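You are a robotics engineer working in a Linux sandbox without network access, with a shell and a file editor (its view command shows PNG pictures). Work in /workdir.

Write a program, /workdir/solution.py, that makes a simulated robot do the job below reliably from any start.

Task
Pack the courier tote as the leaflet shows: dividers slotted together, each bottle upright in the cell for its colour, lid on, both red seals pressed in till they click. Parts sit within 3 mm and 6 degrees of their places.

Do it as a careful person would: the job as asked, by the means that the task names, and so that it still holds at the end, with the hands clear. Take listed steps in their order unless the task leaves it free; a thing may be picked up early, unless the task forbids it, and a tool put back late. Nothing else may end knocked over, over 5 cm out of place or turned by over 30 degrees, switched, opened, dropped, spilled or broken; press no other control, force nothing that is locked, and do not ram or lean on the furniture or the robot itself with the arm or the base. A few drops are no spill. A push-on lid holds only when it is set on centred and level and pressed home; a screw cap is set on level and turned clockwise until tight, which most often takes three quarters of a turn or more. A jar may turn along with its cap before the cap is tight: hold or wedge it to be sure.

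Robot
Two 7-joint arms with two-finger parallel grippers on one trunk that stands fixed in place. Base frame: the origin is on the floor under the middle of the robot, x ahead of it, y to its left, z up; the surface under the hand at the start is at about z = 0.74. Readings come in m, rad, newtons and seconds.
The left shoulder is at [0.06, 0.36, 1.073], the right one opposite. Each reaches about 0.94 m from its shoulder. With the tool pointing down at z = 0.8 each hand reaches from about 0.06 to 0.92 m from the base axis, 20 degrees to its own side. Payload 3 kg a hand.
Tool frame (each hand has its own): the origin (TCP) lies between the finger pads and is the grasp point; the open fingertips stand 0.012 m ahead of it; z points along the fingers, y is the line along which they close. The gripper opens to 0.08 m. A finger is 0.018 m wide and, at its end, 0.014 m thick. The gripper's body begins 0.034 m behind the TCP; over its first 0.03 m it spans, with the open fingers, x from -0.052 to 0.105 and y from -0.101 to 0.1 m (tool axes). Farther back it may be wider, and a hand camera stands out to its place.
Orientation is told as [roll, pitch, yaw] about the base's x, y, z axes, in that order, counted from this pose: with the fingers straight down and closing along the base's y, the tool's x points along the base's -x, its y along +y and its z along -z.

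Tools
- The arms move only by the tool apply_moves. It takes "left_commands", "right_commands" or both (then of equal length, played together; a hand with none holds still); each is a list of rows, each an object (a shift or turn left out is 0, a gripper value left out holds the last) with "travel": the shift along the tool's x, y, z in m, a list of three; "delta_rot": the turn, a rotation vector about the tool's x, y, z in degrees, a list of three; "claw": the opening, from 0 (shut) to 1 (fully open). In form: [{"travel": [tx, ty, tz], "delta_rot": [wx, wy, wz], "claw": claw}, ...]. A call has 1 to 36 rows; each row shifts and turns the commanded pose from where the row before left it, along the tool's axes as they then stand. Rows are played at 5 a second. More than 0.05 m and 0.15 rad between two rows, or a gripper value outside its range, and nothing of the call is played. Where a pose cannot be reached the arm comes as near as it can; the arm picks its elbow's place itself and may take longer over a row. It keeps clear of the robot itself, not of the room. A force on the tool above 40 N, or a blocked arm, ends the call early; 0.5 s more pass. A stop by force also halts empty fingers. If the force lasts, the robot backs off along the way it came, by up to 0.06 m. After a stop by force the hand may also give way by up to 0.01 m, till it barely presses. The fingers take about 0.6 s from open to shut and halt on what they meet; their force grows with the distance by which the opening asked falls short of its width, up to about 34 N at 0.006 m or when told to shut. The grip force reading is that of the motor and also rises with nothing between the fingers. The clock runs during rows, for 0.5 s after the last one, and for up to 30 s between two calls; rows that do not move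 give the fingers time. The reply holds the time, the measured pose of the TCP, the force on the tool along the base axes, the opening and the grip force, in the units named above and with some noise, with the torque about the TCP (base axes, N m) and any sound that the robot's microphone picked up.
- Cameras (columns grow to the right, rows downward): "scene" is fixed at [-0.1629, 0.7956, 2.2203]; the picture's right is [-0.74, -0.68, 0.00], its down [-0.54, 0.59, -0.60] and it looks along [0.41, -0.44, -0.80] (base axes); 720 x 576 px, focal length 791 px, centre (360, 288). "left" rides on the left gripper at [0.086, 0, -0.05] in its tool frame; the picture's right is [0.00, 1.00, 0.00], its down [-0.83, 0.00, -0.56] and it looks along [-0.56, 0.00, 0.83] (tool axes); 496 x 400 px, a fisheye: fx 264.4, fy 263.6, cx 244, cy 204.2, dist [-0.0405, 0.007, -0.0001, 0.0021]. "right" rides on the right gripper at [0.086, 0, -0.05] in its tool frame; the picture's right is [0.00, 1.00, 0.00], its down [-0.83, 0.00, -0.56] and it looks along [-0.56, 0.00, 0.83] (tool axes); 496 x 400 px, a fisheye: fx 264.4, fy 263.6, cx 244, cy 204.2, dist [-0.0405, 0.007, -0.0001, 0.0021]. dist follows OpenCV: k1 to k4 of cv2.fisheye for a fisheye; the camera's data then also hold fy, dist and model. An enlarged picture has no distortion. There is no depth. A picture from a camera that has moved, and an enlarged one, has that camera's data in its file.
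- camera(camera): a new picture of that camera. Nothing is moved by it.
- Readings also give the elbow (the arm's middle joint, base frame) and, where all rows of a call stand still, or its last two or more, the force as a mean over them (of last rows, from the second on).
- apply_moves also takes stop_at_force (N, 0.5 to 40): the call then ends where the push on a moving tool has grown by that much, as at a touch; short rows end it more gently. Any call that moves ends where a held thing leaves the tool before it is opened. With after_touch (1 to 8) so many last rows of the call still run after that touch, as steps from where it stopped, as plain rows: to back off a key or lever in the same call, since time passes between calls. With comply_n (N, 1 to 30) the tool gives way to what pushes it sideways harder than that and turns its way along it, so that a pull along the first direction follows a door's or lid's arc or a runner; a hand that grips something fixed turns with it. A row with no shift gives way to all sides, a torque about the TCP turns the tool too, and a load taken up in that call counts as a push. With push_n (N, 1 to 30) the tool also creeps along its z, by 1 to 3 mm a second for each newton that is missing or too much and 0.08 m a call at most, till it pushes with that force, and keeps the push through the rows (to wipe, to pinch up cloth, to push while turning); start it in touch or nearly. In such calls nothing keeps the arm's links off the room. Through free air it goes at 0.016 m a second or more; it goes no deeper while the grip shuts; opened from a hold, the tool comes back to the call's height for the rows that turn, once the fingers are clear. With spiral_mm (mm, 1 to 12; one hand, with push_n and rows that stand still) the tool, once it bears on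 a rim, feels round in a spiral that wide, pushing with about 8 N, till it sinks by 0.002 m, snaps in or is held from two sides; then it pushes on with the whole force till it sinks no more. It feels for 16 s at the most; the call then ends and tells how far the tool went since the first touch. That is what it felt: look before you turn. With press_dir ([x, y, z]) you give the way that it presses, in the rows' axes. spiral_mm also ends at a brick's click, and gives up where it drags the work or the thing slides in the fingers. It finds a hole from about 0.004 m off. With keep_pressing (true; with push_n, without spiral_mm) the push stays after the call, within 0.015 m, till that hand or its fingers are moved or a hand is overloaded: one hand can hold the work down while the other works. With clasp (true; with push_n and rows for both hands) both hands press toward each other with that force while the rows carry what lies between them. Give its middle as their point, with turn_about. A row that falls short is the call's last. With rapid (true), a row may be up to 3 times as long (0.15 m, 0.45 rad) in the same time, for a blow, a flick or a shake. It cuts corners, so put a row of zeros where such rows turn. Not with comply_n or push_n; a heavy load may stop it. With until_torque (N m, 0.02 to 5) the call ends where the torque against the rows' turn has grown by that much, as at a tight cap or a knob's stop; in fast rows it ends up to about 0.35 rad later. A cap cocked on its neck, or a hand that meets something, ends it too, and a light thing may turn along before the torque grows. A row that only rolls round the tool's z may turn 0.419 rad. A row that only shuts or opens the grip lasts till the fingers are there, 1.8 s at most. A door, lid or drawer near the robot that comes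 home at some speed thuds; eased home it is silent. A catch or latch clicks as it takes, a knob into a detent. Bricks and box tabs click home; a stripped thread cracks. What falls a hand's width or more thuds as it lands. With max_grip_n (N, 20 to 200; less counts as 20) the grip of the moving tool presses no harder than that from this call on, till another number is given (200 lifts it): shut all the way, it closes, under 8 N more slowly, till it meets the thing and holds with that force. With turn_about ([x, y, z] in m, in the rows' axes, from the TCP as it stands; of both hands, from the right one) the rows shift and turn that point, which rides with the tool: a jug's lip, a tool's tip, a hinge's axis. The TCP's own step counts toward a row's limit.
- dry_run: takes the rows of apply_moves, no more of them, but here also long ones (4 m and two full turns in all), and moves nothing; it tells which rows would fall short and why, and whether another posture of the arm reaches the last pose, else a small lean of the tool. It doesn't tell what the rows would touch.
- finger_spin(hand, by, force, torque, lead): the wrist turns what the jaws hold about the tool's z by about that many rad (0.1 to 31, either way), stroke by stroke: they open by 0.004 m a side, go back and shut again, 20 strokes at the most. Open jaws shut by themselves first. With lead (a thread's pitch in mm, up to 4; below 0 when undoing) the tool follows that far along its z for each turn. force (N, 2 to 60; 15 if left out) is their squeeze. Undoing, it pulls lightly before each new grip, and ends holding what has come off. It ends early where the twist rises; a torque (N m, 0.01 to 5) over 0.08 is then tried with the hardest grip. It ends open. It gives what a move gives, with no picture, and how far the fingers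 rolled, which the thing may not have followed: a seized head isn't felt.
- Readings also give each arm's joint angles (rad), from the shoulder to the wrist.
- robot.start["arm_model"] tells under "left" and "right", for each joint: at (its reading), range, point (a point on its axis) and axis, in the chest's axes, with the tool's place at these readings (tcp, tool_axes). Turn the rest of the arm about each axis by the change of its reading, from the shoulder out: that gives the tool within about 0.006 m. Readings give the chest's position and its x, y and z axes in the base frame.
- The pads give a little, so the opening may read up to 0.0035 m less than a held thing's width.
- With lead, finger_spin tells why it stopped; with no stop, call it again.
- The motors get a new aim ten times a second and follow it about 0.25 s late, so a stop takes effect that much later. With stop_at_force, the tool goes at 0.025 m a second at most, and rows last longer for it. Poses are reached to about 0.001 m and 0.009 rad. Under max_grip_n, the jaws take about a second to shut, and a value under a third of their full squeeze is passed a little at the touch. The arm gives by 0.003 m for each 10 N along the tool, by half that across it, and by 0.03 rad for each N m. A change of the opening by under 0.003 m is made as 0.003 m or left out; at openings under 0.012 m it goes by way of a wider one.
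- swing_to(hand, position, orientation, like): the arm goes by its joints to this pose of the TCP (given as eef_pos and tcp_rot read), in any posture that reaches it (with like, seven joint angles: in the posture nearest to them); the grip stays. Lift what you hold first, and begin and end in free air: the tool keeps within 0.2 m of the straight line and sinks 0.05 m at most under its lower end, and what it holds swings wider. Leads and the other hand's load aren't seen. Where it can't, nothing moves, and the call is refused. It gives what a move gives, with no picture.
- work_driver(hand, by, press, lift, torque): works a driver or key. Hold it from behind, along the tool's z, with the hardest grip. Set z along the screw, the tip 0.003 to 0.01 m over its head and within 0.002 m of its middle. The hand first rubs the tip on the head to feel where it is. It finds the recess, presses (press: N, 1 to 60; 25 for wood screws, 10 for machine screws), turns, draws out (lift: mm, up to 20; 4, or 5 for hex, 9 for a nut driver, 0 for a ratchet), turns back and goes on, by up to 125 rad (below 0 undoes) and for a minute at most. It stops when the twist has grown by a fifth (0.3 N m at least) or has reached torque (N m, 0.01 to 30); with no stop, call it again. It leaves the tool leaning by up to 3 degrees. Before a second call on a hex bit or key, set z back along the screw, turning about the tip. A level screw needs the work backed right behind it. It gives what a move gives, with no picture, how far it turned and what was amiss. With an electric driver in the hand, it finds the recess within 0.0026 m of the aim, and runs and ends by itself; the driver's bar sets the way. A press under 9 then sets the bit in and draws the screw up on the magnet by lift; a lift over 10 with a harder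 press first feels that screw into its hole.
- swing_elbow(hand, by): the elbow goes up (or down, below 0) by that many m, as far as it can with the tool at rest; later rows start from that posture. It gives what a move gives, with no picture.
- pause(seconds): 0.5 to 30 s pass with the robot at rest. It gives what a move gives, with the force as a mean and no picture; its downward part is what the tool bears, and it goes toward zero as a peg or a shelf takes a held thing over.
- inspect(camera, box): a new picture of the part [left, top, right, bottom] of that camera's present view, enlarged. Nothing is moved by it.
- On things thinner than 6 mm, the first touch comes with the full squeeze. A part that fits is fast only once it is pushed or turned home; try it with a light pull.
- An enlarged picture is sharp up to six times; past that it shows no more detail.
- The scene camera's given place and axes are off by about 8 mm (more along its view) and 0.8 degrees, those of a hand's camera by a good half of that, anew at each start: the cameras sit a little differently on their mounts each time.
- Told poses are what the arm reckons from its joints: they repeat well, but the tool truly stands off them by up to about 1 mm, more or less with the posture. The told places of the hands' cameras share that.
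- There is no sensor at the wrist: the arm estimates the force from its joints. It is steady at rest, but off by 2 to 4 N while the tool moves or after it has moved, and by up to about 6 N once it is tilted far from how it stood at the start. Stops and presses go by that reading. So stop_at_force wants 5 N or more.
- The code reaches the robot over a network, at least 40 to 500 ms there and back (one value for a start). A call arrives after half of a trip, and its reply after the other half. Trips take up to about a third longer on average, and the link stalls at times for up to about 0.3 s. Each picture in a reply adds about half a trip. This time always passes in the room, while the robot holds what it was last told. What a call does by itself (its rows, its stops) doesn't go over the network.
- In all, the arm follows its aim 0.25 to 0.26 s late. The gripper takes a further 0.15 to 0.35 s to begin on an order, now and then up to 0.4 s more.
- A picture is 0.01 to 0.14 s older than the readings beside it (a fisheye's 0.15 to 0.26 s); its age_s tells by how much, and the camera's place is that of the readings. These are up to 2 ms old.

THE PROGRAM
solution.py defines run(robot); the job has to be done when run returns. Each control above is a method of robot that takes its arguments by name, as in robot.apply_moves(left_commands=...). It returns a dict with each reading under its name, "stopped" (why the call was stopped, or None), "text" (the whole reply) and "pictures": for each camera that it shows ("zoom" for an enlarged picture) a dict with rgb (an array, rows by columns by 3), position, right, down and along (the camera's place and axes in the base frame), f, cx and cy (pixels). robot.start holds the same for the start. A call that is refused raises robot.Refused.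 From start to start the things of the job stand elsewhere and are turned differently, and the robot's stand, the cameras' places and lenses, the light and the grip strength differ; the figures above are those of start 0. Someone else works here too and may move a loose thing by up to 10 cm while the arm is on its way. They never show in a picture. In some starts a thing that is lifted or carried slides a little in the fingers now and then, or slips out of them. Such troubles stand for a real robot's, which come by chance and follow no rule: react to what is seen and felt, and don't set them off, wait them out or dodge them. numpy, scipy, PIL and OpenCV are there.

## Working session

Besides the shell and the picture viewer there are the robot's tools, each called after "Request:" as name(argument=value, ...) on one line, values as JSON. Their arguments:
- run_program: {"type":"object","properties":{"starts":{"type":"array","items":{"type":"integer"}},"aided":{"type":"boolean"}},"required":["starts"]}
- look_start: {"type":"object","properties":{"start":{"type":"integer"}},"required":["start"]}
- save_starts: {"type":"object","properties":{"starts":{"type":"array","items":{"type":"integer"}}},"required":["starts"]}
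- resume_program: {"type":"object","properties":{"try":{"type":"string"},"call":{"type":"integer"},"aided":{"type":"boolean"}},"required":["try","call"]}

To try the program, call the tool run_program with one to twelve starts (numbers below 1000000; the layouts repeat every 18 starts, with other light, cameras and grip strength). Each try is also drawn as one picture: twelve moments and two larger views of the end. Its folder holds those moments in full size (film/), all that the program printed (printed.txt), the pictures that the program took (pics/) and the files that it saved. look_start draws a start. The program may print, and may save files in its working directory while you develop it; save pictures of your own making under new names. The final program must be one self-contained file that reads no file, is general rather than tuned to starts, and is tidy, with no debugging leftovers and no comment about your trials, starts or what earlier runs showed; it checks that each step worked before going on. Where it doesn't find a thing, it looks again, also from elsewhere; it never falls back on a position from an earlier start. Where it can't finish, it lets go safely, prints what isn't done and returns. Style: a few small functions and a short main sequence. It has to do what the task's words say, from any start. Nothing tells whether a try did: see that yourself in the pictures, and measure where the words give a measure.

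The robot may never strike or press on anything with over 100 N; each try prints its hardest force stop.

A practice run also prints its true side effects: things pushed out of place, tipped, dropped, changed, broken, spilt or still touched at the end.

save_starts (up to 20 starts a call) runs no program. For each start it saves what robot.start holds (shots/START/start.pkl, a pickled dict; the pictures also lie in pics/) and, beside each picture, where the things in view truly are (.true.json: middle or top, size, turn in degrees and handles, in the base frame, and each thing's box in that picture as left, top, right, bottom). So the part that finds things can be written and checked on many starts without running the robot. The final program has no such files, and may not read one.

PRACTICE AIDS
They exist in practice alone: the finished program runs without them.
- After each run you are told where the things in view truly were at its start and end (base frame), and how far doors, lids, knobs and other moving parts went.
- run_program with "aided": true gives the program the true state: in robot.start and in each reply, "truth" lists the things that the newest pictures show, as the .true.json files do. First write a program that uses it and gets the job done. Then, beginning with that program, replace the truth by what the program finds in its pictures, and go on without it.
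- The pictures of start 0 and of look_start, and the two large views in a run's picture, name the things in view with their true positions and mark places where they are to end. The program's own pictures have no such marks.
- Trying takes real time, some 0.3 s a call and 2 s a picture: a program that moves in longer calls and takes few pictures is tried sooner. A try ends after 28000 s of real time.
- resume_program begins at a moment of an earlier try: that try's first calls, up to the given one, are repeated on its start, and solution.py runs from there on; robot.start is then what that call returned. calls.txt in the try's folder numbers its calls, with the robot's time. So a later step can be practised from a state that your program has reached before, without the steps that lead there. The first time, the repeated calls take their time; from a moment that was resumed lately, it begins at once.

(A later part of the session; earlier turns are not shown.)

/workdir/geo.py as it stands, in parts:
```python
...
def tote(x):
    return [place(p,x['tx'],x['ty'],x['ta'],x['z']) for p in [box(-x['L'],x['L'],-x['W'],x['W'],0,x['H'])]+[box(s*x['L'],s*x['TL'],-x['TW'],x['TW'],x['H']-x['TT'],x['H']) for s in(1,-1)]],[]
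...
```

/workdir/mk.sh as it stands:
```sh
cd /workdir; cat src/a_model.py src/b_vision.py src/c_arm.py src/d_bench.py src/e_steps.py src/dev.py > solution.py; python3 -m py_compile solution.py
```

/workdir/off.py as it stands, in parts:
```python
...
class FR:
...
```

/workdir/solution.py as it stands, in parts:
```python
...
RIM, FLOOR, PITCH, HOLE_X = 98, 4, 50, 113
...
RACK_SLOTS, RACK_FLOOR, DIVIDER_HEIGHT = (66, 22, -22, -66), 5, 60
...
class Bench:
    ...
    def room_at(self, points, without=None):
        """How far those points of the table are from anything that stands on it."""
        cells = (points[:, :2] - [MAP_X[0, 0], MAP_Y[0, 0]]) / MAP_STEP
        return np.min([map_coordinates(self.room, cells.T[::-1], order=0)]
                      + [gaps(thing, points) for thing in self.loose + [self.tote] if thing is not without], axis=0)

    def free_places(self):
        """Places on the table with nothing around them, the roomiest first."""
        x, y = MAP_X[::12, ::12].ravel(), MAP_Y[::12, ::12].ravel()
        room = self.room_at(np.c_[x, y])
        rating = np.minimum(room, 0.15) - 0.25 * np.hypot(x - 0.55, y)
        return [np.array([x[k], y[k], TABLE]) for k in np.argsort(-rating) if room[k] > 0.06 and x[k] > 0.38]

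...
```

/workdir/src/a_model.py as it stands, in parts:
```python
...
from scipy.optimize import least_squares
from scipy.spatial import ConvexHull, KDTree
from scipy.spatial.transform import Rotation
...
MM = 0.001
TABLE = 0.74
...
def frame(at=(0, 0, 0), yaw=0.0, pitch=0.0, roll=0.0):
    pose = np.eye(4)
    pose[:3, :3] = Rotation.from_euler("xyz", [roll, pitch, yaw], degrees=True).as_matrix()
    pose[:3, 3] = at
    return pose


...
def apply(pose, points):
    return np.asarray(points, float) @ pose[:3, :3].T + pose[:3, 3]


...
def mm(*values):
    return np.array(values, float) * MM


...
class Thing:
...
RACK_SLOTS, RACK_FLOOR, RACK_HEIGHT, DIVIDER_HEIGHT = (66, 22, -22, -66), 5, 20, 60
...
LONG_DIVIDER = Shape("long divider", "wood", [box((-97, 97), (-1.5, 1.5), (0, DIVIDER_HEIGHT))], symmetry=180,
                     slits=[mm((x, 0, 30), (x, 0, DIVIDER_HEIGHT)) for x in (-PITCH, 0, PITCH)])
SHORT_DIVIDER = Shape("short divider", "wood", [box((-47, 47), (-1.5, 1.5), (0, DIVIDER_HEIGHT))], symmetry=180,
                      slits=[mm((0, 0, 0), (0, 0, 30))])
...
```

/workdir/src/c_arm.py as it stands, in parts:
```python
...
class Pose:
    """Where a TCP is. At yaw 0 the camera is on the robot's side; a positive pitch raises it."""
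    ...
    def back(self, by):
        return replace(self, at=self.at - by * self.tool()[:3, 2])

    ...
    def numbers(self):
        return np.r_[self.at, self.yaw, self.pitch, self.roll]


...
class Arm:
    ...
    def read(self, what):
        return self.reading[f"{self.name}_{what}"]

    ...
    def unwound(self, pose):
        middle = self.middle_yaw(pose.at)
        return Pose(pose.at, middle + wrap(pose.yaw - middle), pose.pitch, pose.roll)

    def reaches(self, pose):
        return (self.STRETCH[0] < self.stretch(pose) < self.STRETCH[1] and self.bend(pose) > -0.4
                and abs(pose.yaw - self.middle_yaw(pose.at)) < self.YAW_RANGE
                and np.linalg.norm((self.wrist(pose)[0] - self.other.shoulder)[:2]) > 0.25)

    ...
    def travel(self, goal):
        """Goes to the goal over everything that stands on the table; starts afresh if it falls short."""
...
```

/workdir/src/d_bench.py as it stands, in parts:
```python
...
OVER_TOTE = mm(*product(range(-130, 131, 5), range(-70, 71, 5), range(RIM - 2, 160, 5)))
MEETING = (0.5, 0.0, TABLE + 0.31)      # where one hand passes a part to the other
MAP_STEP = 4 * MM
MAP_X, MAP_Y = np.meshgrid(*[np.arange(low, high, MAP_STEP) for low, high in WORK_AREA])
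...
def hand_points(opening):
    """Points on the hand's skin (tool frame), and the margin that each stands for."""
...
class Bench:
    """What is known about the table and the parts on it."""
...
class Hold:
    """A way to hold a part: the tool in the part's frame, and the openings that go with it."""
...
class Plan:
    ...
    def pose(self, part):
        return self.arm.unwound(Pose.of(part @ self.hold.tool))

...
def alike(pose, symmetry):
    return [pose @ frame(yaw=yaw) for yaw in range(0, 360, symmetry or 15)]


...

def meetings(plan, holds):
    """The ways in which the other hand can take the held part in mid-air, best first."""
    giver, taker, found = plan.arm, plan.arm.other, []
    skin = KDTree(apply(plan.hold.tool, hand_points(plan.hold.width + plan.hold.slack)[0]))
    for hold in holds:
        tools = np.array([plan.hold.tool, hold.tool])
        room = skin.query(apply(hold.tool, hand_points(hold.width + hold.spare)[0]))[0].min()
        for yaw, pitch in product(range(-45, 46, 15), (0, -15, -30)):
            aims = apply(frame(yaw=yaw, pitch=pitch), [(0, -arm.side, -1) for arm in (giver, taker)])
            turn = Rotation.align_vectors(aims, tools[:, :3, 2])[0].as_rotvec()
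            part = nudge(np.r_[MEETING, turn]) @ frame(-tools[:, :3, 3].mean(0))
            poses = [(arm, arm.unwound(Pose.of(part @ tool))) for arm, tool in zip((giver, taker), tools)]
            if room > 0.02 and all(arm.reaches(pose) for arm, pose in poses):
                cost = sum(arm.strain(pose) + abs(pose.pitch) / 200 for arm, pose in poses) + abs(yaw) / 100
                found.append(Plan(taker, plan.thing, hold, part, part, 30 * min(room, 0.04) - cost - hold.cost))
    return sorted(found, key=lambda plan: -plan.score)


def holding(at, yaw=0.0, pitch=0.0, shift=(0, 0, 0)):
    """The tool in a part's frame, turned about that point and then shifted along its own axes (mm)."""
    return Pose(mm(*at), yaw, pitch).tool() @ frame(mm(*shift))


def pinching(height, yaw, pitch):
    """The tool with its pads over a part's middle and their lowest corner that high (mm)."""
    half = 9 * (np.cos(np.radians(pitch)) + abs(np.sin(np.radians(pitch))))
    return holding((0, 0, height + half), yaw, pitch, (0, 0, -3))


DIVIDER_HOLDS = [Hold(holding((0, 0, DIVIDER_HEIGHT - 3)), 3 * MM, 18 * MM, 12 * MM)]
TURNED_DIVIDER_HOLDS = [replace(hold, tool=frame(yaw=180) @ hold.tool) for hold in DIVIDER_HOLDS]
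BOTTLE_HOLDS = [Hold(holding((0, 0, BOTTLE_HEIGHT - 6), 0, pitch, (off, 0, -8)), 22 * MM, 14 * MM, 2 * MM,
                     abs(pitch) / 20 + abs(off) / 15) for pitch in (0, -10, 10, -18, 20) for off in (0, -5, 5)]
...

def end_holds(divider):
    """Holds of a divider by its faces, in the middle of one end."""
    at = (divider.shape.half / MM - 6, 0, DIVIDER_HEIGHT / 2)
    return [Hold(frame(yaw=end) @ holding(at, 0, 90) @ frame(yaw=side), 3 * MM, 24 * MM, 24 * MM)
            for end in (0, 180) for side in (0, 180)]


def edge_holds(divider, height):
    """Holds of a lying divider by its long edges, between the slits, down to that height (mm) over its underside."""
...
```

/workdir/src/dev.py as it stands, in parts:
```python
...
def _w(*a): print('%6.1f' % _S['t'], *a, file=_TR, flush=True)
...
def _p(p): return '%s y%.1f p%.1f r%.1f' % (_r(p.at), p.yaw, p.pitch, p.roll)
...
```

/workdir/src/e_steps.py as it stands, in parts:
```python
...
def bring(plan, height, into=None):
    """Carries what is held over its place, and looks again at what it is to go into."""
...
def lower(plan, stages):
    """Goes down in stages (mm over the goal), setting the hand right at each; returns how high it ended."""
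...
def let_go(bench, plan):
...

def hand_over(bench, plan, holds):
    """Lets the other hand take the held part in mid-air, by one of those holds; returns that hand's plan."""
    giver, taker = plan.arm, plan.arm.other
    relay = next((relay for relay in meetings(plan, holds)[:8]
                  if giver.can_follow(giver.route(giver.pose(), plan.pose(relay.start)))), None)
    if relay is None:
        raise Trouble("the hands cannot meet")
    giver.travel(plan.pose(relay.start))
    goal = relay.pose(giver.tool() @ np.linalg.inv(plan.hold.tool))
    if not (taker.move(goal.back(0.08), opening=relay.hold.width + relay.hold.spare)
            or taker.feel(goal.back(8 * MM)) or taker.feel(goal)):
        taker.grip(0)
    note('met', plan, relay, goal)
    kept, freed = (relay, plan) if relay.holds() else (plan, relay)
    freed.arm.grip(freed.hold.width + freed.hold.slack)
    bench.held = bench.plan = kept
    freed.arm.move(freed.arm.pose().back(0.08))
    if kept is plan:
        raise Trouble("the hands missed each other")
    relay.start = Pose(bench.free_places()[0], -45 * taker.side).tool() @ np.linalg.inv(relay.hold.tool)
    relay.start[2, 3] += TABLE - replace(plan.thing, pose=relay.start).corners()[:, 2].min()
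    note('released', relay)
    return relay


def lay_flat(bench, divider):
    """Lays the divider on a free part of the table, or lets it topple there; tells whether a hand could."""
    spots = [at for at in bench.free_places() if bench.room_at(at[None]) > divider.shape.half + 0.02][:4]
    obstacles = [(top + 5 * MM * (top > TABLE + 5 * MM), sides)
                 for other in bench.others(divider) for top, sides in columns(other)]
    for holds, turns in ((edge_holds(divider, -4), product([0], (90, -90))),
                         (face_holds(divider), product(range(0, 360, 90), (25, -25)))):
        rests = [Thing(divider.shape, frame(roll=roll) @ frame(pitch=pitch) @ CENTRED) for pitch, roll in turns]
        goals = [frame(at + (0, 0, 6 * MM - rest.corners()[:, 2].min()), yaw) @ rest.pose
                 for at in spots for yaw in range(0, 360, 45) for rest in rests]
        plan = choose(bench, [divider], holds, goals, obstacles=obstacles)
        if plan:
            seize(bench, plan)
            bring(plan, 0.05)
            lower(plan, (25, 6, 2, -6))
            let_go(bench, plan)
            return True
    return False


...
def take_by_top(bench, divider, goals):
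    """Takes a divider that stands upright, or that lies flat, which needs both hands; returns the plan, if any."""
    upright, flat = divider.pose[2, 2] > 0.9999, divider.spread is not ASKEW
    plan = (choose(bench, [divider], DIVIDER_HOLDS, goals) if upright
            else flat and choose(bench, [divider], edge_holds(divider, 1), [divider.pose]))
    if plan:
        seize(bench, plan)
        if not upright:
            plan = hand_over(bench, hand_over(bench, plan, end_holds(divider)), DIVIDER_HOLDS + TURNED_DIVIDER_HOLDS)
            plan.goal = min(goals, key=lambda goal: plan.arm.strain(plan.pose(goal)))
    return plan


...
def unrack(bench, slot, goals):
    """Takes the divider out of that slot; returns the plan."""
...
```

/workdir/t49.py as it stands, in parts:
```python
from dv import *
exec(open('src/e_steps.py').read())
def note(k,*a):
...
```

```bash
cd /workdir; python3 - <<'EOF'
p='src/a_model.py'; s=open(p).read()
s=s.replace("from scipy.spatial import ConvexHull, KDTree","from scipy.spatial import ConvexHull")
open(p,'w').write(s)
p='src/d_bench.py'; s=open(p).read()
i=s.index('def meetings'); j=s.index('def holding')
s=s[:i]+s[j:]
s=s.replace('''MEETING = (0.5, 0.0, TABLE + 0.31)      # where one hand passes a part to the other
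''','')
s=s.replace('''TURNED_DIVIDER_HOLDS = [replace(hold, tool=frame(yaw=180) @ hold.tool) for hold in DIVIDER_HOLDS]
''','')
i=s.index('def end_holds')
s=s[:i]+'''def edge_holds(divider, height, leans):
    """Holds of a lying divider by its long edges, between the slits, down to that height (mm) over its underside.

    The hand leans by a yaw and a pitch; at yaw 0 its camera is over the nearer end.
    """
    up = np.sign(divider.pose[2, 1])
    under = frame(mm(0, -1.5 * up, DIVIDER_HEIGHT / 2), roll=-90 * up)
    return [Hold(under @ frame(yaw=end) @ frame(mm(-x, 0, 0)) @ pinching(height, yaw, pitch),
                 (DIVIDER_HEIGHT - 4) * MM, 20 * MM, 18 * MM, x / 100 + abs(pitch) / 60)
            for x in (25, 75) for end in (0, 180) for yaw, pitch in leans
            if x * MM < divider.shape.half and abs(divider.pose[2, 1]) > 0.8]
'''
open(p,'w').write(s)
p='src/e_steps.py'; s=open(p).read()
i=s.index('def hand_over'); j=s.index('    if not (taker.move')
s=s[:i]+'''def hand_over(bench, plan, tool):
    """Lets the other hand take the held divider in mid-air, from the side away from the camera; returns its plan."""
    giver, taker = plan.arm, plan.arm.other
    tool = max(alike(frame(), 180) @ tool, key=lambda tool: np.trace(plan.hold.tool[:3, 2::-2].T @ tool[:3, :3:2]))
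    giver.travel(giver.unwound(Pose(np.array([0.5, 0.04 * giver.side, TABLE + 0.31]), -90 * giver.side, -45)))
    relay = replace(plan, arm=taker, hold=replace(DIVIDER_HOLDS[0], tool=tool))
    goal = relay.pose(giver.tool() @ np.linalg.inv(plan.hold.tool))
'''+s[j:]
s=s.replace("(edge_holds(divider, -4), product([0], (90, -90)))","(edge_holds(divider, -4, list(product((0, 180), (-15, 0, 20, 35)))), product([0], (90, -90)))")
s=s.replace("edge_holds(divider, 1), [divider.pose]","edge_holds(divider, 1, [(0, 0)]), [divider.pose]")
s=s.replace('''            plan = hand_over(bench, hand_over(bench, plan, end_holds(divider)), DIVIDER_HOLDS + TURNED_DIVIDER_HOLDS)
''','''            plan = hand_over(bench, plan, holding((6 - divider.shape.half / MM, 0, DIVIDER_HEIGHT / 2), 0, -90))
            plan = hand_over(bench, plan, DIVIDER_HOLDS[0].tool)
''')
open(p,'w').write(s)
EOF
cat > t53.py <<'EOF'
from off import *
exec(open('src/e_steps.py').read())
b=Bench(FR(0))
def sh(p): return np.round(p.numbers()*[1e3,1e3,1e3,1,1,1]).tolist()
for shape in (SHORT_DIVIDER,LONG_DIVIDER):
  for roll in (90,-90):
    d=Thing(shape,frame((0.5,0,TABLE),0,0,roll))
    for arm in b.arms[:1]:
      for h in edge_holds(d,1,[(0,0)])[1:3]:
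        plan=Plan(arm,d,h,d.pose,d.pose,0)
        for tool in (holding((6 - d.shape.half / MM, 0, DIVIDER_HEIGHT / 2), 0, -90),DIVIDER_HOLDS[0].tool):
            giver,taker=plan.arm,plan.arm.other
            tool = max(alike(frame(), 180) @ tool, key=lambda tool: np.trace(plan.hold.tool[:3, 2::-2].T @ tool[:3, :3:2]))
            g=giver.unwound(Pose(np.array([0.5, 0.04 * giver.side, TABLE + 0.31]), -90 * giver.side, -45))
            relay = replace(plan, arm=taker, hold=replace(DIVIDER_HOLDS[0], tool=tool)); t=relay.pose(g.tool()@np.linalg.inv(plan.hold.tool))
            from scipy.spatial import KDTree
            room=KDTree(apply(plan.hold.tool,hand_points(plan.hold.width+plan.hold.slack)[0])).query(apply(tool,hand_points(0.021)[0]))[0].min()
            print(shape.name[:5],roll,giver.name,sh(g),sh(t),giver.reaches(g),taker.reaches(t),taker.reaches(t.back(.08)),'%.0f'%(room*1e3)); plan=relay
EOF
python3 t53.py
```

```text
short 90 left [500.0, 40.0, 1050.0, -90.0, -45.0, 0.0] [500.0, -15.0, 1089.0, 0.0, 0.0, 45.0] True True True 31
short 90 right [500.0, -40.0, 1050.0, 90.0, -45.0, 0.0] [500.0, 8.0, 1040.0, -90.0, -45.0, 0.0] True True True 21
short -90 left [500.0, 40.0, 1050.0, -90.0, -45.0, 0.0] [500.0, -15.0, 1089.0, 180.0, 0.0, -45.0] True True True 31
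short -90 right [500.0, -40.0, 1050.0, 90.0, -45.0, 0.0] [500.0, 8.0, 1040.0, -90.0, -45.0, 0.0] True True True 21
long  90 left [500.0, 40.0, 1050.0, -90.0, -45.0, 0.0] [500.0, -50.0, 1124.0, 0.0, 0.0, 45.0] True True True 59
long  90 right [500.0, -40.0, 1050.0, 90.0, -45.0, 0.0] [500.0, 43.0, 1005.0, -90.0, -45.0, 0.0] True True True 67
long  90 left [500.0, 40.0, 1050.0, -90.0, -45.0, 0.0] [500.0, -86.0, 1159.0, 180.0, 0.0, -45.0] True True True 106
long  90 right [500.0, -40.0, 1050.0, 90.0, -45.0, 0.0] [500.0, 43.0, 1005.0, -90.0, -45.0, -0.0] True True True 67
long  -90 left [500.0, 40.0, 1050.0, -90.0, -45.0, 0.0] [500.0, -50.0, 1124.0, 180.0, 0.0, -45.0] True True True 59
long  -90 right [500.0, -40.0, 1050.0, 90.0, -45.0, 0.0] [500.0, 43.0, 1005.0, -90.0, -45.0, 0.0] True True True 67
long  -90 left [500.0, 40.0, 1050.0, -90.0, -45.0, 0.0] [500.0, -86.0, 1159.0, 0.0, 0.0, 45.0] True True True 106
long  -90 right [500.0, -40.0, 1050.0, 90.0, -45.0, 0.0] [500.0, 43.0, 1005.0, -90.0, -45.0, -0.0] True True True 67
```

```bash
cd /workdir; python3 - <<'EOF'
p='src/e_steps.py'; s=open(p).read()
s=s.replace('''    tool = max(alike(frame(), 180) @ tool, key=lambda tool: np.trace(plan.hold.tool[:3, 2::-2].T @ tool[:3, :3:2]))
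''','''    held = plan.hold.tool
    tool = max(alike(frame(), 180) @ tool, key=lambda tool: held[:3, 0] @ tool[:3, 2] + held[:3, 2] @ tool[:3, 0])
''')
s=s.replace("goal = relay.pose(giver.tool() @ np.linalg.inv(plan.hold.tool))","goal = relay.pose(giver.tool() @ np.linalg.inv(held))")
open(p,'w').write(s)
EOF
cat > x_flat.py <<'EOF'

import random as _rnd
_D = dict(tried=set())
_pd = pack_divider
def pack_divider(bench, slot, x):
    if slot not in _D['tried']:
        _D['tried'].add(slot)
        shape, yaw, short = (LONG_DIVIDER, 0, 8) if slot == RACK_SLOTS[0] else (SHORT_DIVIDER, 90, 17)
        plan = unrack(bench, slot, alike(bench.tote.pose @ frame(mm(x, 0, FLOOR), yaw) @ frame(mm(0, 0, short)), 180))
        spots = [at for at in bench.free_places() if bench.room_at(at[None]) > shape.half + 0.02 and at[1] > -0.25][:6]
        at = _rnd.choice(spots)
        plan.goal = frame(at + mm(0, 0, 2), _rnd.uniform(-60, 20) - 45, 0, _rnd.choice((25, -25))) @ frame(yaw=180 * (plan.hold.tool[0, 0] > 0))
        bring(plan, 0.05); lower(plan, (25, 2, -6)); let_go(bench, plan)
        bench.loose.remove(plan.thing); bench.trail.insert(0, at + mm(0, 0, 10)); _w('##### laid', slot)
    _pd(bench, slot, x); _w('##### packed', slot); print('packed', slot)
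_steps = steps
def steps(): return list(_steps())[:3]
_run0 = _run
def persist(bench, step, arguments, troubles, _p=persist):
    n = [0]
    def limited(*a):
        n[0] += 1
        if n[0] > 2: raise SystemExit
        return step(*a)
    limited.__name__ = step.__name__
    try: return _p(bench, limited, arguments, troubles)
    except SystemExit: return False
def _run(robot):
    _rnd.seed(int(robot.start['pictures']['left']['rgb'].sum()))
    _run0(robot)
EOF
sh mk.sh; cat x_flat.py >> solution.py
```

```text
(no output)
```

Request:
run_program(starts=[2,13], aided=true)

```text
start 2: the program ran to its end; ended at 750 s after 359 calls; force stops 0; side effects: none; picture: runs/035_start2/film.png
truly, at the start (base frame, m): courier tote middle [0.686, 0.077, 0.789], turned 89.0 degrees; long divider middle [0.749, 0.402, 0.775], turned -105.0 degrees; short divider middle [0.622, 0.437, 0.775], turned -105.0 degrees; short divider middle [0.665, 0.426, 0.775], turned -105.0 degrees; short divider middle [0.707, 0.414, 0.775], turned -105.0 degrees; green bottle middle [0.521, 0.029, 0.783], turned -79.0 degrees; green bottle middle [0.649, -0.159, 0.783], turned -69.0 degrees; orange bottle middle [0.548, 0.113, 0.783], turned -112.0 degrees; orange bottle middle [0.662, 0.258, 0.783], turned -56.0 degrees; purple bottle middle [0.83, -0.122, 0.783], turned 3.0 degrees; purple bottle middle [0.813, -0.207, 0.783], turned 17.0 degrees; pink bottle middle [0.471, -0.111, 0.783], turned -18.0 degrees; pink bottle middle [0.562, -0.041, 0.783], turned -151.0 degrees; tote lid middle [0.853, 0.102, 0.753], turned -74.0 degrees; red seal middle [0.87, 0.481, 0.748], turned 29.0 degrees; red seal middle [0.886, 0.323, 0.748], turned 88.0 degrees
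truly, at the end (base frame, m): courier tote middle [0.691, 0.08, 0.789], turned 89.0 degrees; long divider middle [0.691, 0.08, 0.774], turned -91.0 degrees; short divider middle [0.622, 0.437, 0.775], turned -105.0 degrees; short divider middle [0.691, 0.08, 0.774], turned -1.0 degrees; short divider middle [0.691, 0.03, 0.774], turned -1.0 degrees; green bottle middle [0.521, 0.029, 0.783], turned -79.0 degrees; green bottle middle [0.649, -0.159, 0.783], turned -69.0 degrees; orange bottle middle [0.548, 0.113, 0.783], turned -112.0 degrees; orange bottle middle [0.662, 0.258, 0.783], turned -56.0 degrees; purple bottle middle [0.83, -0.122, 0.783], turned 3.0 degrees; purple bottle middle [0.813, -0.207, 0.783], turned 17.0 degrees; pink bottle middle [0.471, -0.111, 0.783], turned -18.0 degrees; pink bottle middle [0.562, -0.041, 0.783], turned -151.0 degrees; tote lid middle [0.853, 0.102, 0.753], turned -74.0 degrees; red seal middle [0.87, 0.481, 0.748], turned 29.0 degrees; red seal middle [0.886, 0.323, 0.748], turned 88.0 degrees
packed 66
packed 22
Starting this step over: it found no way there; nothing moved.
packed -22
The tote is packed and sealed.
sim 750 s, cpu 107 s, 358 calls, 91 views

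start 13: the program ran to its end; ended at 935 s after 468 calls; force stops 0; side effects: none; picture: runs/035_start13/film.png
truly, at the start (base frame, m): courier tote middle [0.67, 0.102, 0.789], turned -89.0 degrees; long divider middle [0.639, 0.356, 0.775], turned -96.0 degrees; short divider middle [0.508, 0.369, 0.775], turned -96.0 degrees; short divider middle [0.552, 0.365, 0.775], turned -96.0 degrees; short divider middle [0.596, 0.361, 0.775], turned -96.0 degrees; green bottle middle [0.422, -0.025, 0.783], turned 127.0 degrees; green bottle middle [0.458, -0.286, 0.783], turned 123.0 degrees; orange bottle middle [0.531, 0.045, 0.783], turned -12.0 degrees; orange bottle middle [0.58, -0.297, 0.783], turned -170.0 degrees; purple bottle middle [0.821, -0.15, 0.783], turned -56.0 degrees; purple bottle middle [0.677, -0.248, 0.783], turned -121.0 degrees; pink bottle middle [0.675, -0.145, 0.783], turned 99.0 degrees; pink bottle middle [0.493, -0.09, 0.783], turned -14.0 degrees; tote lid middle [0.806, 0.126, 0.753], turned -83.0 degrees; red seal middle [0.578, 0.18, 0.748], turned -152.0 degrees; red seal middle [0.587, 0.511, 0.748], turned -158.0 degrees
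truly, at the end (base frame, m): courier tote middle [0.67, 0.099, 0.789], turned -89.0 degrees; long divider middle [0.67, 0.099, 0.774], turned -89.0 degrees; short divider middle [0.508, 0.369, 0.775], turned -96.0 degrees; short divider middle [0.616, -0.201, 0.741], turned -67.0 degrees; short divider middle [0.671, 0.049, 0.774], turned 1.0 degrees; green bottle middle [0.422, -0.025, 0.783], turned 127.0 degrees; green bottle middle [0.458, -0.286, 0.783], turned 123.0 degrees; orange bottle middle [0.531, 0.045, 0.783], turned -12.0 degrees; orange bottle middle [0.58, -0.297, 0.783], turned -170.0 degrees; purple bottle middle [0.821, -0.15, 0.783], turned -56.0 degrees; purple bottle middle [0.677, -0.248, 0.783], turned -121.0 degrees; pink bottle middle [0.675, -0.145, 0.783], turned 99.0 degrees; pink bottle middle [0.493, -0.09, 0.783], turned -14.0 degrees; tote lid middle [0.806, 0.126, 0.753], turned -83.0 degrees; red seal middle [0.578, 0.18, 0.748], turned -152.0 degrees; red seal middle [0.587, 0.511, 0.748], turned -158.0 degrees
packed 66
packed 22
Starting this step over: no hand can take the short divider as it lies.
Starting this step over: no hand can take the short divider as it lies.
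Not done: divider
sim 935 s, cpu 214 s, 468 calls, 140 views
```

```bash
cd /workdir; for s in 2 13; do echo "=========== $s"; grep -v -e joints -e '^ *[0-9.]* measure' -e stock -e 'stopped in row' runs/035_start$s/trace.txt | awk '/##### laid/{p=1} /===== call/{if(!q)p=0} /NOTE/{q=1} /##### packed/{q=0} p' | cut -c1-235 | head -62; done
```

```text
=========== 2
 138.2 ##### laid 66
 165.6 sight #29 [508.0, 636.0, 750.0] 0.06 score 0.170 [535.5, 655.5, 742.9] yaw 129.5 tilt 92.7 z [739.2, 746.5] TRUE long divider [535.0, 656.0, 741.0] yaw -50.0 tilt 90 z [0.74, 0.743]
 202.1 sight #33 [536.0, 655.0, 743.0] 0.06 score 0.213 [535.6, 655.8, 743.2] yaw 130.1 tilt 92.0 z [740.1, 746.3] TRUE long divider [535.0, 656.0, 741.0] yaw -50.0 tilt 90 z [0.74, 0.743]
 202.1 plan left long divider score 4.15 [519.5, 674.9, 753.0] y-49.9 p0.0 r-0.0 -> [519.5, 674.9, 753.0] y-49.9 p0.0 r-0.0
 226.5 gripped #34 [519.1, 675.1, 753.0] y-49.5 p-0.4 r0.1 w 58.8 expect [535.6, 655.8, 741.5] top 743.1 TRUE long divider [535.0, 656.0, 742.0] yaw -50.0 tilt 90 z [0.74, 0.743]
 245.3 met giver [496.9, 40.6, 1049.4] y-90.0 p-45.0 r-0.2 taker [497.8, -50.8, 1122.4] y-0.3 p0.3 r45.4 off [1.0, -0.4, -0.5] w 2.4 F [0.1, -1.7, 1.1] [-0.1, -0.1, 0.6, 2.4, 1.1, 0.8, -1.9] [0.0, -0.2, 0.4, 2.3, 1.0, 1.0, -0.2]
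 249.4 released #35 [497.5, -50.6, 1122.6] y-0.3 p0.3 r45.5 w 2.4 expect [497.5, 14.3, 1058.8] top 1128.0 TRUE long divider [497.0, 15.0, 1058.0] yaw -91.0 tilt 90 z [0.989, 1.128]
 267.7 met giver [500.4, -40.0, 1049.7] y90.1 p-44.8 r-0.4 taker [500.7, 43.5, 1004.0] y-90.7 p-45.2 r0.7 off [-0.2, 0.2, -0.2] w 2.7 F [1.4, 1.4, 0.4] [0.1, -0.1, 0.4, 2.3, 1.1, 0.8, -1.9] [-0.1, -0.0, 0.6, 2.4, 1.2, 0.7, -2.0]
 272.0 released #36 [500.7, 43.5, 1004.0] y-90.6 p-45.2 r0.7 w 2.7 expect [500.8, 24.3, 985.0] top 1075.0 TRUE long divider [501.0, 24.0, 984.0] yaw -91.0 tilt 45 z [0.894, 1.074]
 279.7 brought #38 [686.3, 77.2, 934.0] y-90.8 p0.0 r0.0 w 2.7 expect [686.3, 77.2, 907.0] top 937.0 TRUE long divider [686.0, 77.0, 906.0] yaw -91.0 tilt 0 z [0.876, 0.937]
 291.7 lowered off [0.3, -0.4, 0.3] [0.15, 0.0, 0.0] F [-0.9, 0.2, 2.1]
 307.6 pressed off [0.6, 0.2, 0.2] [-0.15, 0.06, 0.0] F [1.4, -0.5, 0.8]
 307.6 ##### packed 66
 345.8 ##### laid 22
 371.3 sight #45 [508.0, -228.0, 750.0] 0.06 score 0.265 [480.9, -247.3, 742.1] yaw 124.5 tilt 89.0 z [739.5, 744.7] TRUE short divider [480.0, -249.0, 741.0] yaw -55.0 tilt 90 z [0.74, 0.743]
 410.9 sight #49 [481.0, -247.0, 742.0] 0.06 score 0.260 [480.0, -246.4, 742.4] yaw -55.0 tilt 89.7 z [738.7, 746.2] TRUE short divider [480.0, -249.0, 741.0] yaw -55.0 tilt 90 z [0.74, 0.743]
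 410.9 plan left short divider score 4.15 [465.6, -225.9, 753.0] y-55.0 p0.0 r0.0 -> [465.6, -225.9, 753.0] y-55.0 p0.0 r0.0
 435.8 gripped #50 [465.4, -225.6, 752.3] y-54.6 p0.1 r-0.1 w 58.8 expect [480.1, -246.3, 741.5] top 743.1 TRUE short divider [481.0, -249.0, 742.0] yaw -55.0 tilt 90 z [0.74, 0.743]
 455.0 met giver [500.6, 40.6, 1049.4] y-90.1 p-44.9 r0.1 taker [500.7, -14.7, 1088.8] y179.9 p-0.2 r-45.2 off [0.2, -0.7, 0.1] w 2.7 F [0.5, -2.9, 2.1] [-0.3, -0.1, 0.7, 2.3, 1.1, 0.8, -1.9] [0.8, -0.1, -0.3, 2.3, 1.0, 0.8, -3.3]
 458.9 released #51 [500.3, -14.4, 1088.8] y179.9 p-0.2 r-45.2 w 2.4 expect [500.3, 14.7, 1059.9] top 1094.2 TRUE short divider [499.0, 13.0, 1062.0] yaw -91.0 tilt 90 z [1.027, 1.096]
 477.0 met giver [500.6, -40.2, 1050.4] y89.9 p-44.9 r0.1 taker [500.8, 8.3, 1040.7] y-90.2 p-45.0 r0.5 off [0.2, 0.4, 0.3] w 2.7 F [0.7, 2.5, 1.1] [0.7, -0.1, -0.2, 2.3, 1.1, 0.8, -1.8] [-0.3, -0.0, 0.8, 2.3, 1.2, 0.7, -1.9]
 481.1 released #52 [501.1, 8.1, 1040.7] y-90.1 p-45.0 r0.6 w 2.7 expect [501.4, -11.0, 1021.6] top 1076.1 TRUE short divider [501.0, -12.0, 1024.0] yaw -90.0 tilt 46 z [0.969, 1.078]
 490.2 brought #54 [685.2, 26.7, 942.1] y-1.0 p0.2 r-0.2 w 2.7 expect [685.1, 26.6, 915.1] top 945.3 TRUE short divider [687.0, 26.0, 916.0] yaw -1.0 tilt 1 z [0.885, 0.946]
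 502.0 lowered off [0.2, 0.4, -0.0] [-0.04, 0.17, -0.23] F [-0.8, 0.8, 1.5]
 516.9 pressed off [0.9, 0.2, 0.3] [-0.24, -0.29, -0.11] F [0.7, 1.8, 1.0]
 516.9 ##### packed 22
=========== 13
 117.2 ##### laid 66
 141.9 sight #29 [844.0, 492.0, 750.0] 0.06 score 0.224 [811.3, 494.7, 742.9] yaw -89.9 tilt 93.0 z [738.8, 747.0] TRUE long divider [811.0, 492.0, 741.0] yaw -89.0 tilt 90 z [0.74, 0.743]
 176.3 sight #33 [811.0, 495.0, 743.0] 0.06 score 0.214 [811.1, 494.4, 743.2] yaw 90.4 tilt 92.8 z [738.6, 747.9] TRUE long divider [811.0, 492.0, 741.0] yaw -89.0 tilt 90 z [0.74, 0.743]
 176.3 plan left long divider score 2.99 [810.9, 519.4, 753.0] y-89.6 p0.0 r0.0 -> [810.9, 519.4, 753.0] y-89.6 p0.0 r0.0
 198.1 gripped #34 [811.4, 519.4, 752.8] y-89.6 p0.0 r-0.5 w 58.8 expect [811.5, 494.6, 741.5] top 743.3 TRUE long divider [812.0, 492.0, 742.0] yaw -90.0 tilt 90 z [0.74, 0.743]
 216.7 met giver [502.1, 38.7, 1050.1] y-89.6 p-45.0 r-0.1 taker [503.3, -51.7, 1124.0] y180.5 p-0.4 r-45.2 off [0.6, -0.5, 0.0] w 2.6 F [-1.6, 1.0, 1.9] [-0.3, -0.1, 0.8, 2.3, 1.2, 0.8, -1.9] [1.3, -0.3, -0.8, 2.3, 0.7, 0.8, -3.1]
 220.0 released #35 [503.1, -51.5, 1123.9] y180.4 p-0.6 r-45.1 w 2.6 expect [502.0, 13.0, 1059.7] top 1129.5 TRUE long divider [502.0, 11.0, 1061.0] yaw -90.0 tilt 90 z [0.991, 1.131]
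 236.6 met giver [499.9, -40.2, 1049.5] y90.0 p-44.9 r-0.2 taker [500.6, 43.8, 1003.7] y-90.4 p-45.1 r0.1 off [0.4, 0.6, -0.4] w 2.6 F [1.4, 1.7, -1.6] [1.1, -0.1, -0.6, 2.4, 1.0, 0.7, -1.8] [-0.3, -0.0, 0.8, 2.4, 1.2, 0.7, -2.0]
 240.3 released #36 [500.2, 43.6, 1003.5] y-90.5 p-45.0 r0.2 w 2.6 expect [500.1, 24.5, 984.4] top 1074.3 TRUE long divider [500.0, 22.0, 986.0] yaw -90.0 tilt 46 z [0.896, 1.077]
 247.1 brought #38 [669.8, 102.9, 934.2] y-88.8 p-0.1 r0.2 w 2.6 expect [669.9, 102.8, 907.2] top 937.4 TRUE long divider [670.0, 100.0, 907.0] yaw -89.0 tilt 1 z [0.876, 0.938]
 257.2 lowered off [-0.4, 0.1, 0.4] [-0.13, 0.0, 0.11] F [0.9, 0.1, 0.0]
 271.5 pressed off [1.1, 0.2, 0.4] [0.11, -0.23, 0.0] F [0.7, -1.8, 2.0]
 271.5 ##### packed 66
 302.9 ##### laid 22
 327.0 sight #45 [460.0, 156.0, 750.0] 0.06 score 0.276 [491.4, 171.1, 743.0] yaw 116.3 tilt 90.8 z [739.7, 746.3] TRUE short divider [492.0, 170.0, 741.0] yaw -64.0 tilt 90 z [0.74, 0.743]
 363.7 sight #49 [491.0, 171.0, 743.0] 0.06 score 0.268 [491.3, 171.0, 742.8] yaw 115.9 tilt 90.3 z [740.3, 745.3] TRUE short divider [492.0, 170.0, 741.0] yaw -64.0 tilt 90 z [0.74, 0.743]
 363.7 plan left short divider score 4.15 [480.4, 193.5, 753.0] y-64.1 p0.0 r0.0 -> [480.4, 193.5, 753.0] y-64.1 p0.0 r0.0
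 388.4 gripped #50 [480.1, 193.1, 753.0] y-64.2 p-0.3 r0.3 w 58.8 expect [490.9, 170.8, 741.5] top 743.2 TRUE short divider [492.0, 170.0, 742.0] yaw -64.0 tilt 90 z [0.74, 0.743]
 403.3 met giver [500.2, 40.5, 1049.9] y-90.2 p-45.1 r0.3 taker [500.4, -14.2, 1088.3] y0.1 p-0.4 r45.0 off [0.4, 0.1, 0.2] w 2.6 F [-0.7, 0.4, 1.0] [-0.2, -0.1, 0.7, 2.3, 1.2, 0.8, -1.9] [0.4, -0.1, 0.1, 2.3, 1.0, 0.8, -0.2]
 406.8 released #51 [500.1, -14.3, 1088.3] y0.2 p-0.5 r45.0 w 2.6 expect [500.2, 14.7, 1059.3] top 1093.9 TRUE short divider [500.0, 14.0, 1060.0] yaw -90.0 tilt 90 z [1.026, 1.095]
 423.3 met giver [499.5, -40.2, 1049.7] y89.7 p-45.1 r0.4 taker [499.8, 7.9, 1039.8] y-89.7 p-44.9 r-0.4 off [0.3, 0.0, -0.1] w 2.6 F [1.4, 1.0, 0.4] [0.5, -0.1, 0.0, 2.3, 1.1, 0.8, -1.8] [-0.2, -0.0, 0.8, 2.3, 1.1, 0.8, -1.8]
 426.7 released #52 [499.7, 8.2, 1040.0] y-89.7 p-45.0 r-0.5 w 2.6 expect [499.5, -10.9, 1020.9] top 1075.4 TRUE short divider [499.0, -12.0, 1022.0] yaw -90.0 tilt 45 z [0.967, 1.076]
 434.9 brought #54 [670.1, 52.6, 943.1] y0.6 p0.1 r0.2 w 2.6 expect [670.0, 52.7, 916.1] top 946.2 TRUE short divider [671.0, 52.0, 916.0] yaw 1.0 tilt 0 z [0.886, 0.946]
 444.9 lowered off [-0.0, -0.2, 0.2] [-0.25, 0.0, 0.0] F [-1.8, -0.5, -0.7]
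 457.8 pressed off [-0.1, -0.3, 0.4] [0.11, 0.0, 0.0] F [-0.3, -0.5, 0.5]
 457.8 ##### packed 22
 490.3 ##### laid -22
 513.6 sight #61 [556.0, -180.0, 750.0] 0.06 score 0.266 [525.1, -194.2, 742.7] yaw 114.1 tilt 89.9 z [741.2, 744.3] TRUE short divider [525.0, -195.0, 741.0] yaw -66.0 tilt 90 z [0.74, 0.743]
 549.1 sight #65 [525.0, -194.0, 743.0] 0.06 score 0.276 [525.3, -193.9, 742.3] yaw 114.5 tilt 90.2 z [740.5, 744.2] TRUE short divider [525.0, -195.0, 741.0] yaw -66.0 tilt 90 z [0.74, 0.743]
 549.1 plan right short divider score 3.34 [477.7, -214.7, 755.1] y114.5 p15.0 r-0.0 -> [477.7, -214.7, 755.1] y114.5 p15.0 r-0.0
 572.3 swung left [-0.25, -0.387, -0.353, 2.538, -0.162, 0.972, -0.487]
 586.2 shoved [-0.00020308 -0.00046098  0.00057952] [-2.8, 0.0, 0.6]
 611.8 sight #69 [571.0, -173.0, 741.0] 0.06 score 0.256 [562.7, -178.5, 741.7] yaw 114.4 tilt 90.0 z [739.8, 743.5] TRUE short divider [564.0, -179.0, 741.0] yaw -66.0 tilt 90 z [0.74, 0.743]
 611.8 plan right short divider score 1.90 [515.0, -199.3, 755.1] y114.4 p15.0 r-0.0 -> [515.0, -199.3, 755.1] y114.4 p15.0 r-0.0
 634.8 shoved [-0.00084722 -0.00135232 -0.00062048] [0.4, 0.1, -0.4]
 660.5 sight #73 [608.0, -158.0, 742.0] 0.06 score 0.231 [599.4, -163.1, 742.0] yaw 113.5 tilt 90.2 z [740.4, 743.7] TRUE short divider [600.0, -163.0, 741.0] yaw -66.0 tilt 90 z [0.74, 0.743]
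 660.5 plan left short divider score 2.82 [572.6, -99.6, 755.1] y-156.5 p-15.0 r0.0 -> [572.6, -99.6, 755.1] y-156.5 p-15.0 r0.0
 693.4 shoved [-0.00054261 -0.00011101  0.00067952] [-0.8, 0.2, -1.6]
 721.5 sight #77 [619.0, -209.0, 742.0] 0.06 score 0.241 [615.0, -201.1, 741.4] yaw 112.9 tilt 90.3 z [739.1, 743.7] TRUE short divider [616.0, -201.0, 741.0] yaw -67.0 tilt 90 z [0.74, 0.743]
 721.5 NOTE no hand can take the short divider as it lies
 793.4 ===== call 398 pack_divider (-22, 0)
 835.4 sight #110 [615.0, -201.0, 742.0] 0.06 score 0.239 [615.0, -200.6, 742.2] yaw 113.1 tilt 90.1 z [740.1, 744.4] TRUE short divider [616.0, -201.0, 741.0] yaw -67.0 tilt 90 z [0.74, 0.743]
 835.4 NOTE no hand can take the short divider as it lies
 886.9 swung right [0.079, -0.454, -0.661, 2.524, -0.328, 1.014, -0.354]
 912.6 ===== call 467 pack_divider (-22, 0)
```

```bash
cd /workdir; awk '/##### laid -22/{p=1} p' runs/035_start2/trace.txt | grep -v -e stock -e 'stopped in row' | cut -c1-200 | head -40
```

```text
(no output)
```

View /workdir/runs/035_start2/film.png

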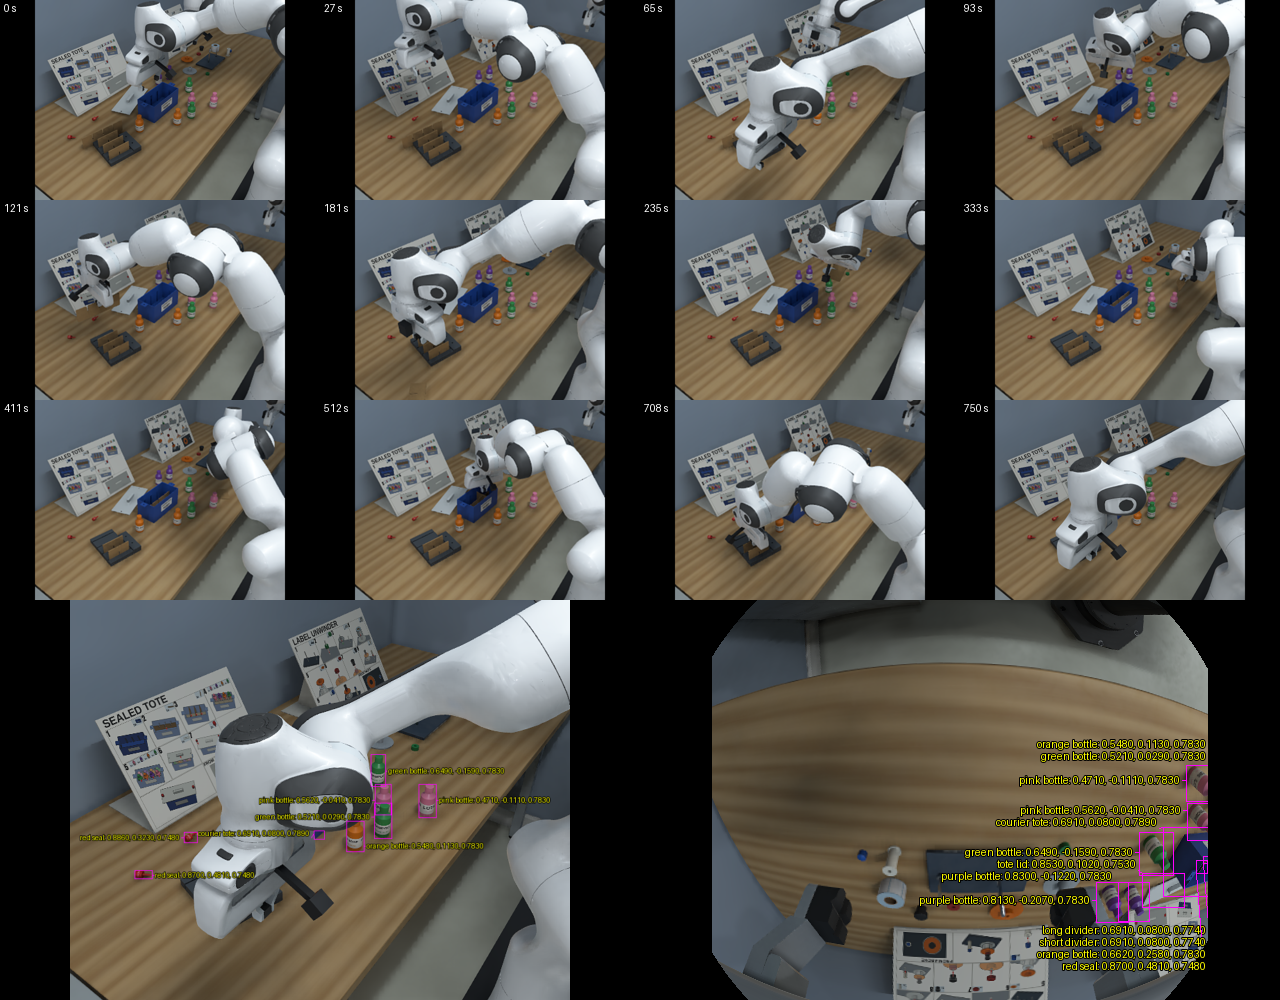

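```bash
cd /workdir; awk '/##### packed 22/{p=1} p' runs/035_start2/trace.txt | grep -v -e stock -e 'stopped in row' | cut -c1-200 | head -14;  awk '/NOTE/{p=1} p' runs/035_start2/trace.txt | grep -v -e stock -e 'stopped in row' -e joints | cut -c1-200 | head -14
```

```text
 516.9 ##### packed 22
 516.9 ===== call 241 pack_divider (-22, 0)
 516.9 plan left short divider score 4.32 [665.4, 426.7, 802.0] y-105.1 p0.0 r0.0 -> [687.3, 79.0, 818.0] y-1.0 p0.0 r0.0
 520.9 joints left [-0.5, 0.4, 0.4, 1.9, -0.2, 0.8, -1.8]
 522.3 measure #55 rack [687.1, 420.9, 740.0] yaw -15.18 moved [0.5, -0.0, 0.0] -0.03 seen 0.96 
 532.9 gripped #56 [666.1, 427.6, 802.7] y-105.3 p-0.4 r-0.2 w 2.7 expect [665.7, 426.7, 775.0] top 805.0 TRUE short divider [666.0, 425.0, 775.0] yaw -105.0 tilt 0 z [0.745, 0.805]
 541.3   call 255 SHORT left  row 14 (row 14: the arm is stretched; short by 0.028 m and 0.017 rad) [0.583, 1.244, 0.503, 0.414, -0.208, 1.81, -0.801]
 541.3 joints left [0.6, 1.2, 0.5, 0.4, -0.2, 1.8, -0.8]
 547.3 NOTE it found no way there; nothing moved
 555.9 joints left [-0.4, 0.4, 0.3, 2.0, -0.1, 0.8, -1.9]
 557.3 measure #59 rack [687.0, 420.8, 740.0] yaw -15.28 moved [-0.1, -0.2, 0.0] -0.10 seen 1.00 
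 557.3 brought #60 [665.7, 428.7, 927.4] y-105.0 p-0.2 r0.1 w 2.7 expect [665.5, 427.9, 899.7] top 929.8 TRUE short divider [665.0, 426.0, 900.0] yaw -105.0 tilt 0 z [0.87, 0.93]
 564.8 lowered off [-0.7, 0.2, 14.9] [-0.15, -0.12, -0.17] F [0.4, 0.6, 0.9]
 575.1 joints right [-0.2, -0.2, 0.3, 2.3, 0.1, 1.3, 0.1]
 547.3 NOTE it found no way there; nothing moved
 557.3 measure #59 rack [687.0, 420.8, 740.0] yaw -15.28 moved [-0.1, -0.2, 0.0] -0.10 seen 1.00 
 557.3 brought #60 [665.7, 428.7, 927.4] y-105.0 p-0.2 r0.1 w 2.7 expect [665.5, 427.9, 899.7] top 929.8 TRUE short divider [665.0, 426.0, 900.0] yaw -105.0 tilt 0 z [0.87, 0.93]
 564.8 lowered off [-0.7, 0.2, 14.9] [-0.15, -0.12, -0.17] F [0.4, 0.6, 0.9]
 637.0 ===== call 319 pack_divider (-22, 0)
 686.5 sight #87 [665.0, 427.0, 775.0] 0.06 score 0.223 [665.0, 427.9, 786.9] yaw -105.3 tilt 0.8 z [756.5, 817.4] TRUE short divider [666.0, 425.0, 775.0] yaw -105.0 tilt 0 z [0.745, 0.805]
 686.5 plan left short divider score 4.30 [664.6, 427.8, 800.0] y-105.3 p0.0 r0.0 -> [688.8, 79.4, 818.0] y-0.5 p0.0 r0.0
 709.7 gripped #88 [664.7, 427.8, 800.2] y-105.3 p-0.2 r0.2 w 2.7 expect [664.8, 427.8, 773.0] top 803.0 TRUE short divider [665.0, 425.0, 775.0] yaw -105.0 tilt 1 z [0.745, 0.805]
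 719.1 measure #89 tote [688.8, 80.1, 740.0] yaw 89.41 moved [0.0, 0.8, 0.0] -0.06 seen 0.96 TRUE courier tote [689.0, 78.0, 789.0] yaw 89.0 tilt 0 z [0.74, 0.838]
 719.1 brought #90 [688.5, 79.8, 941.1] y-0.7 p-0.4 r0.4 w 2.7 expect [688.5, 80.0, 913.9] top 944.1 TRUE short divider [691.0, 79.0, 916.0] yaw -1.0 tilt 0 z [0.886, 0.946]
 731.1 lowered off [-0.9, 0.2, -0.1] [0.19, 0.17, 0.0] F [1.3, 1.1, 0.8]
 745.5 pressed off [0.9, -0.7, 0.1] [-0.02, 0.29, -0.11] F [-0.2, 0.3, 1.1]
 745.5 ##### packed -22
```

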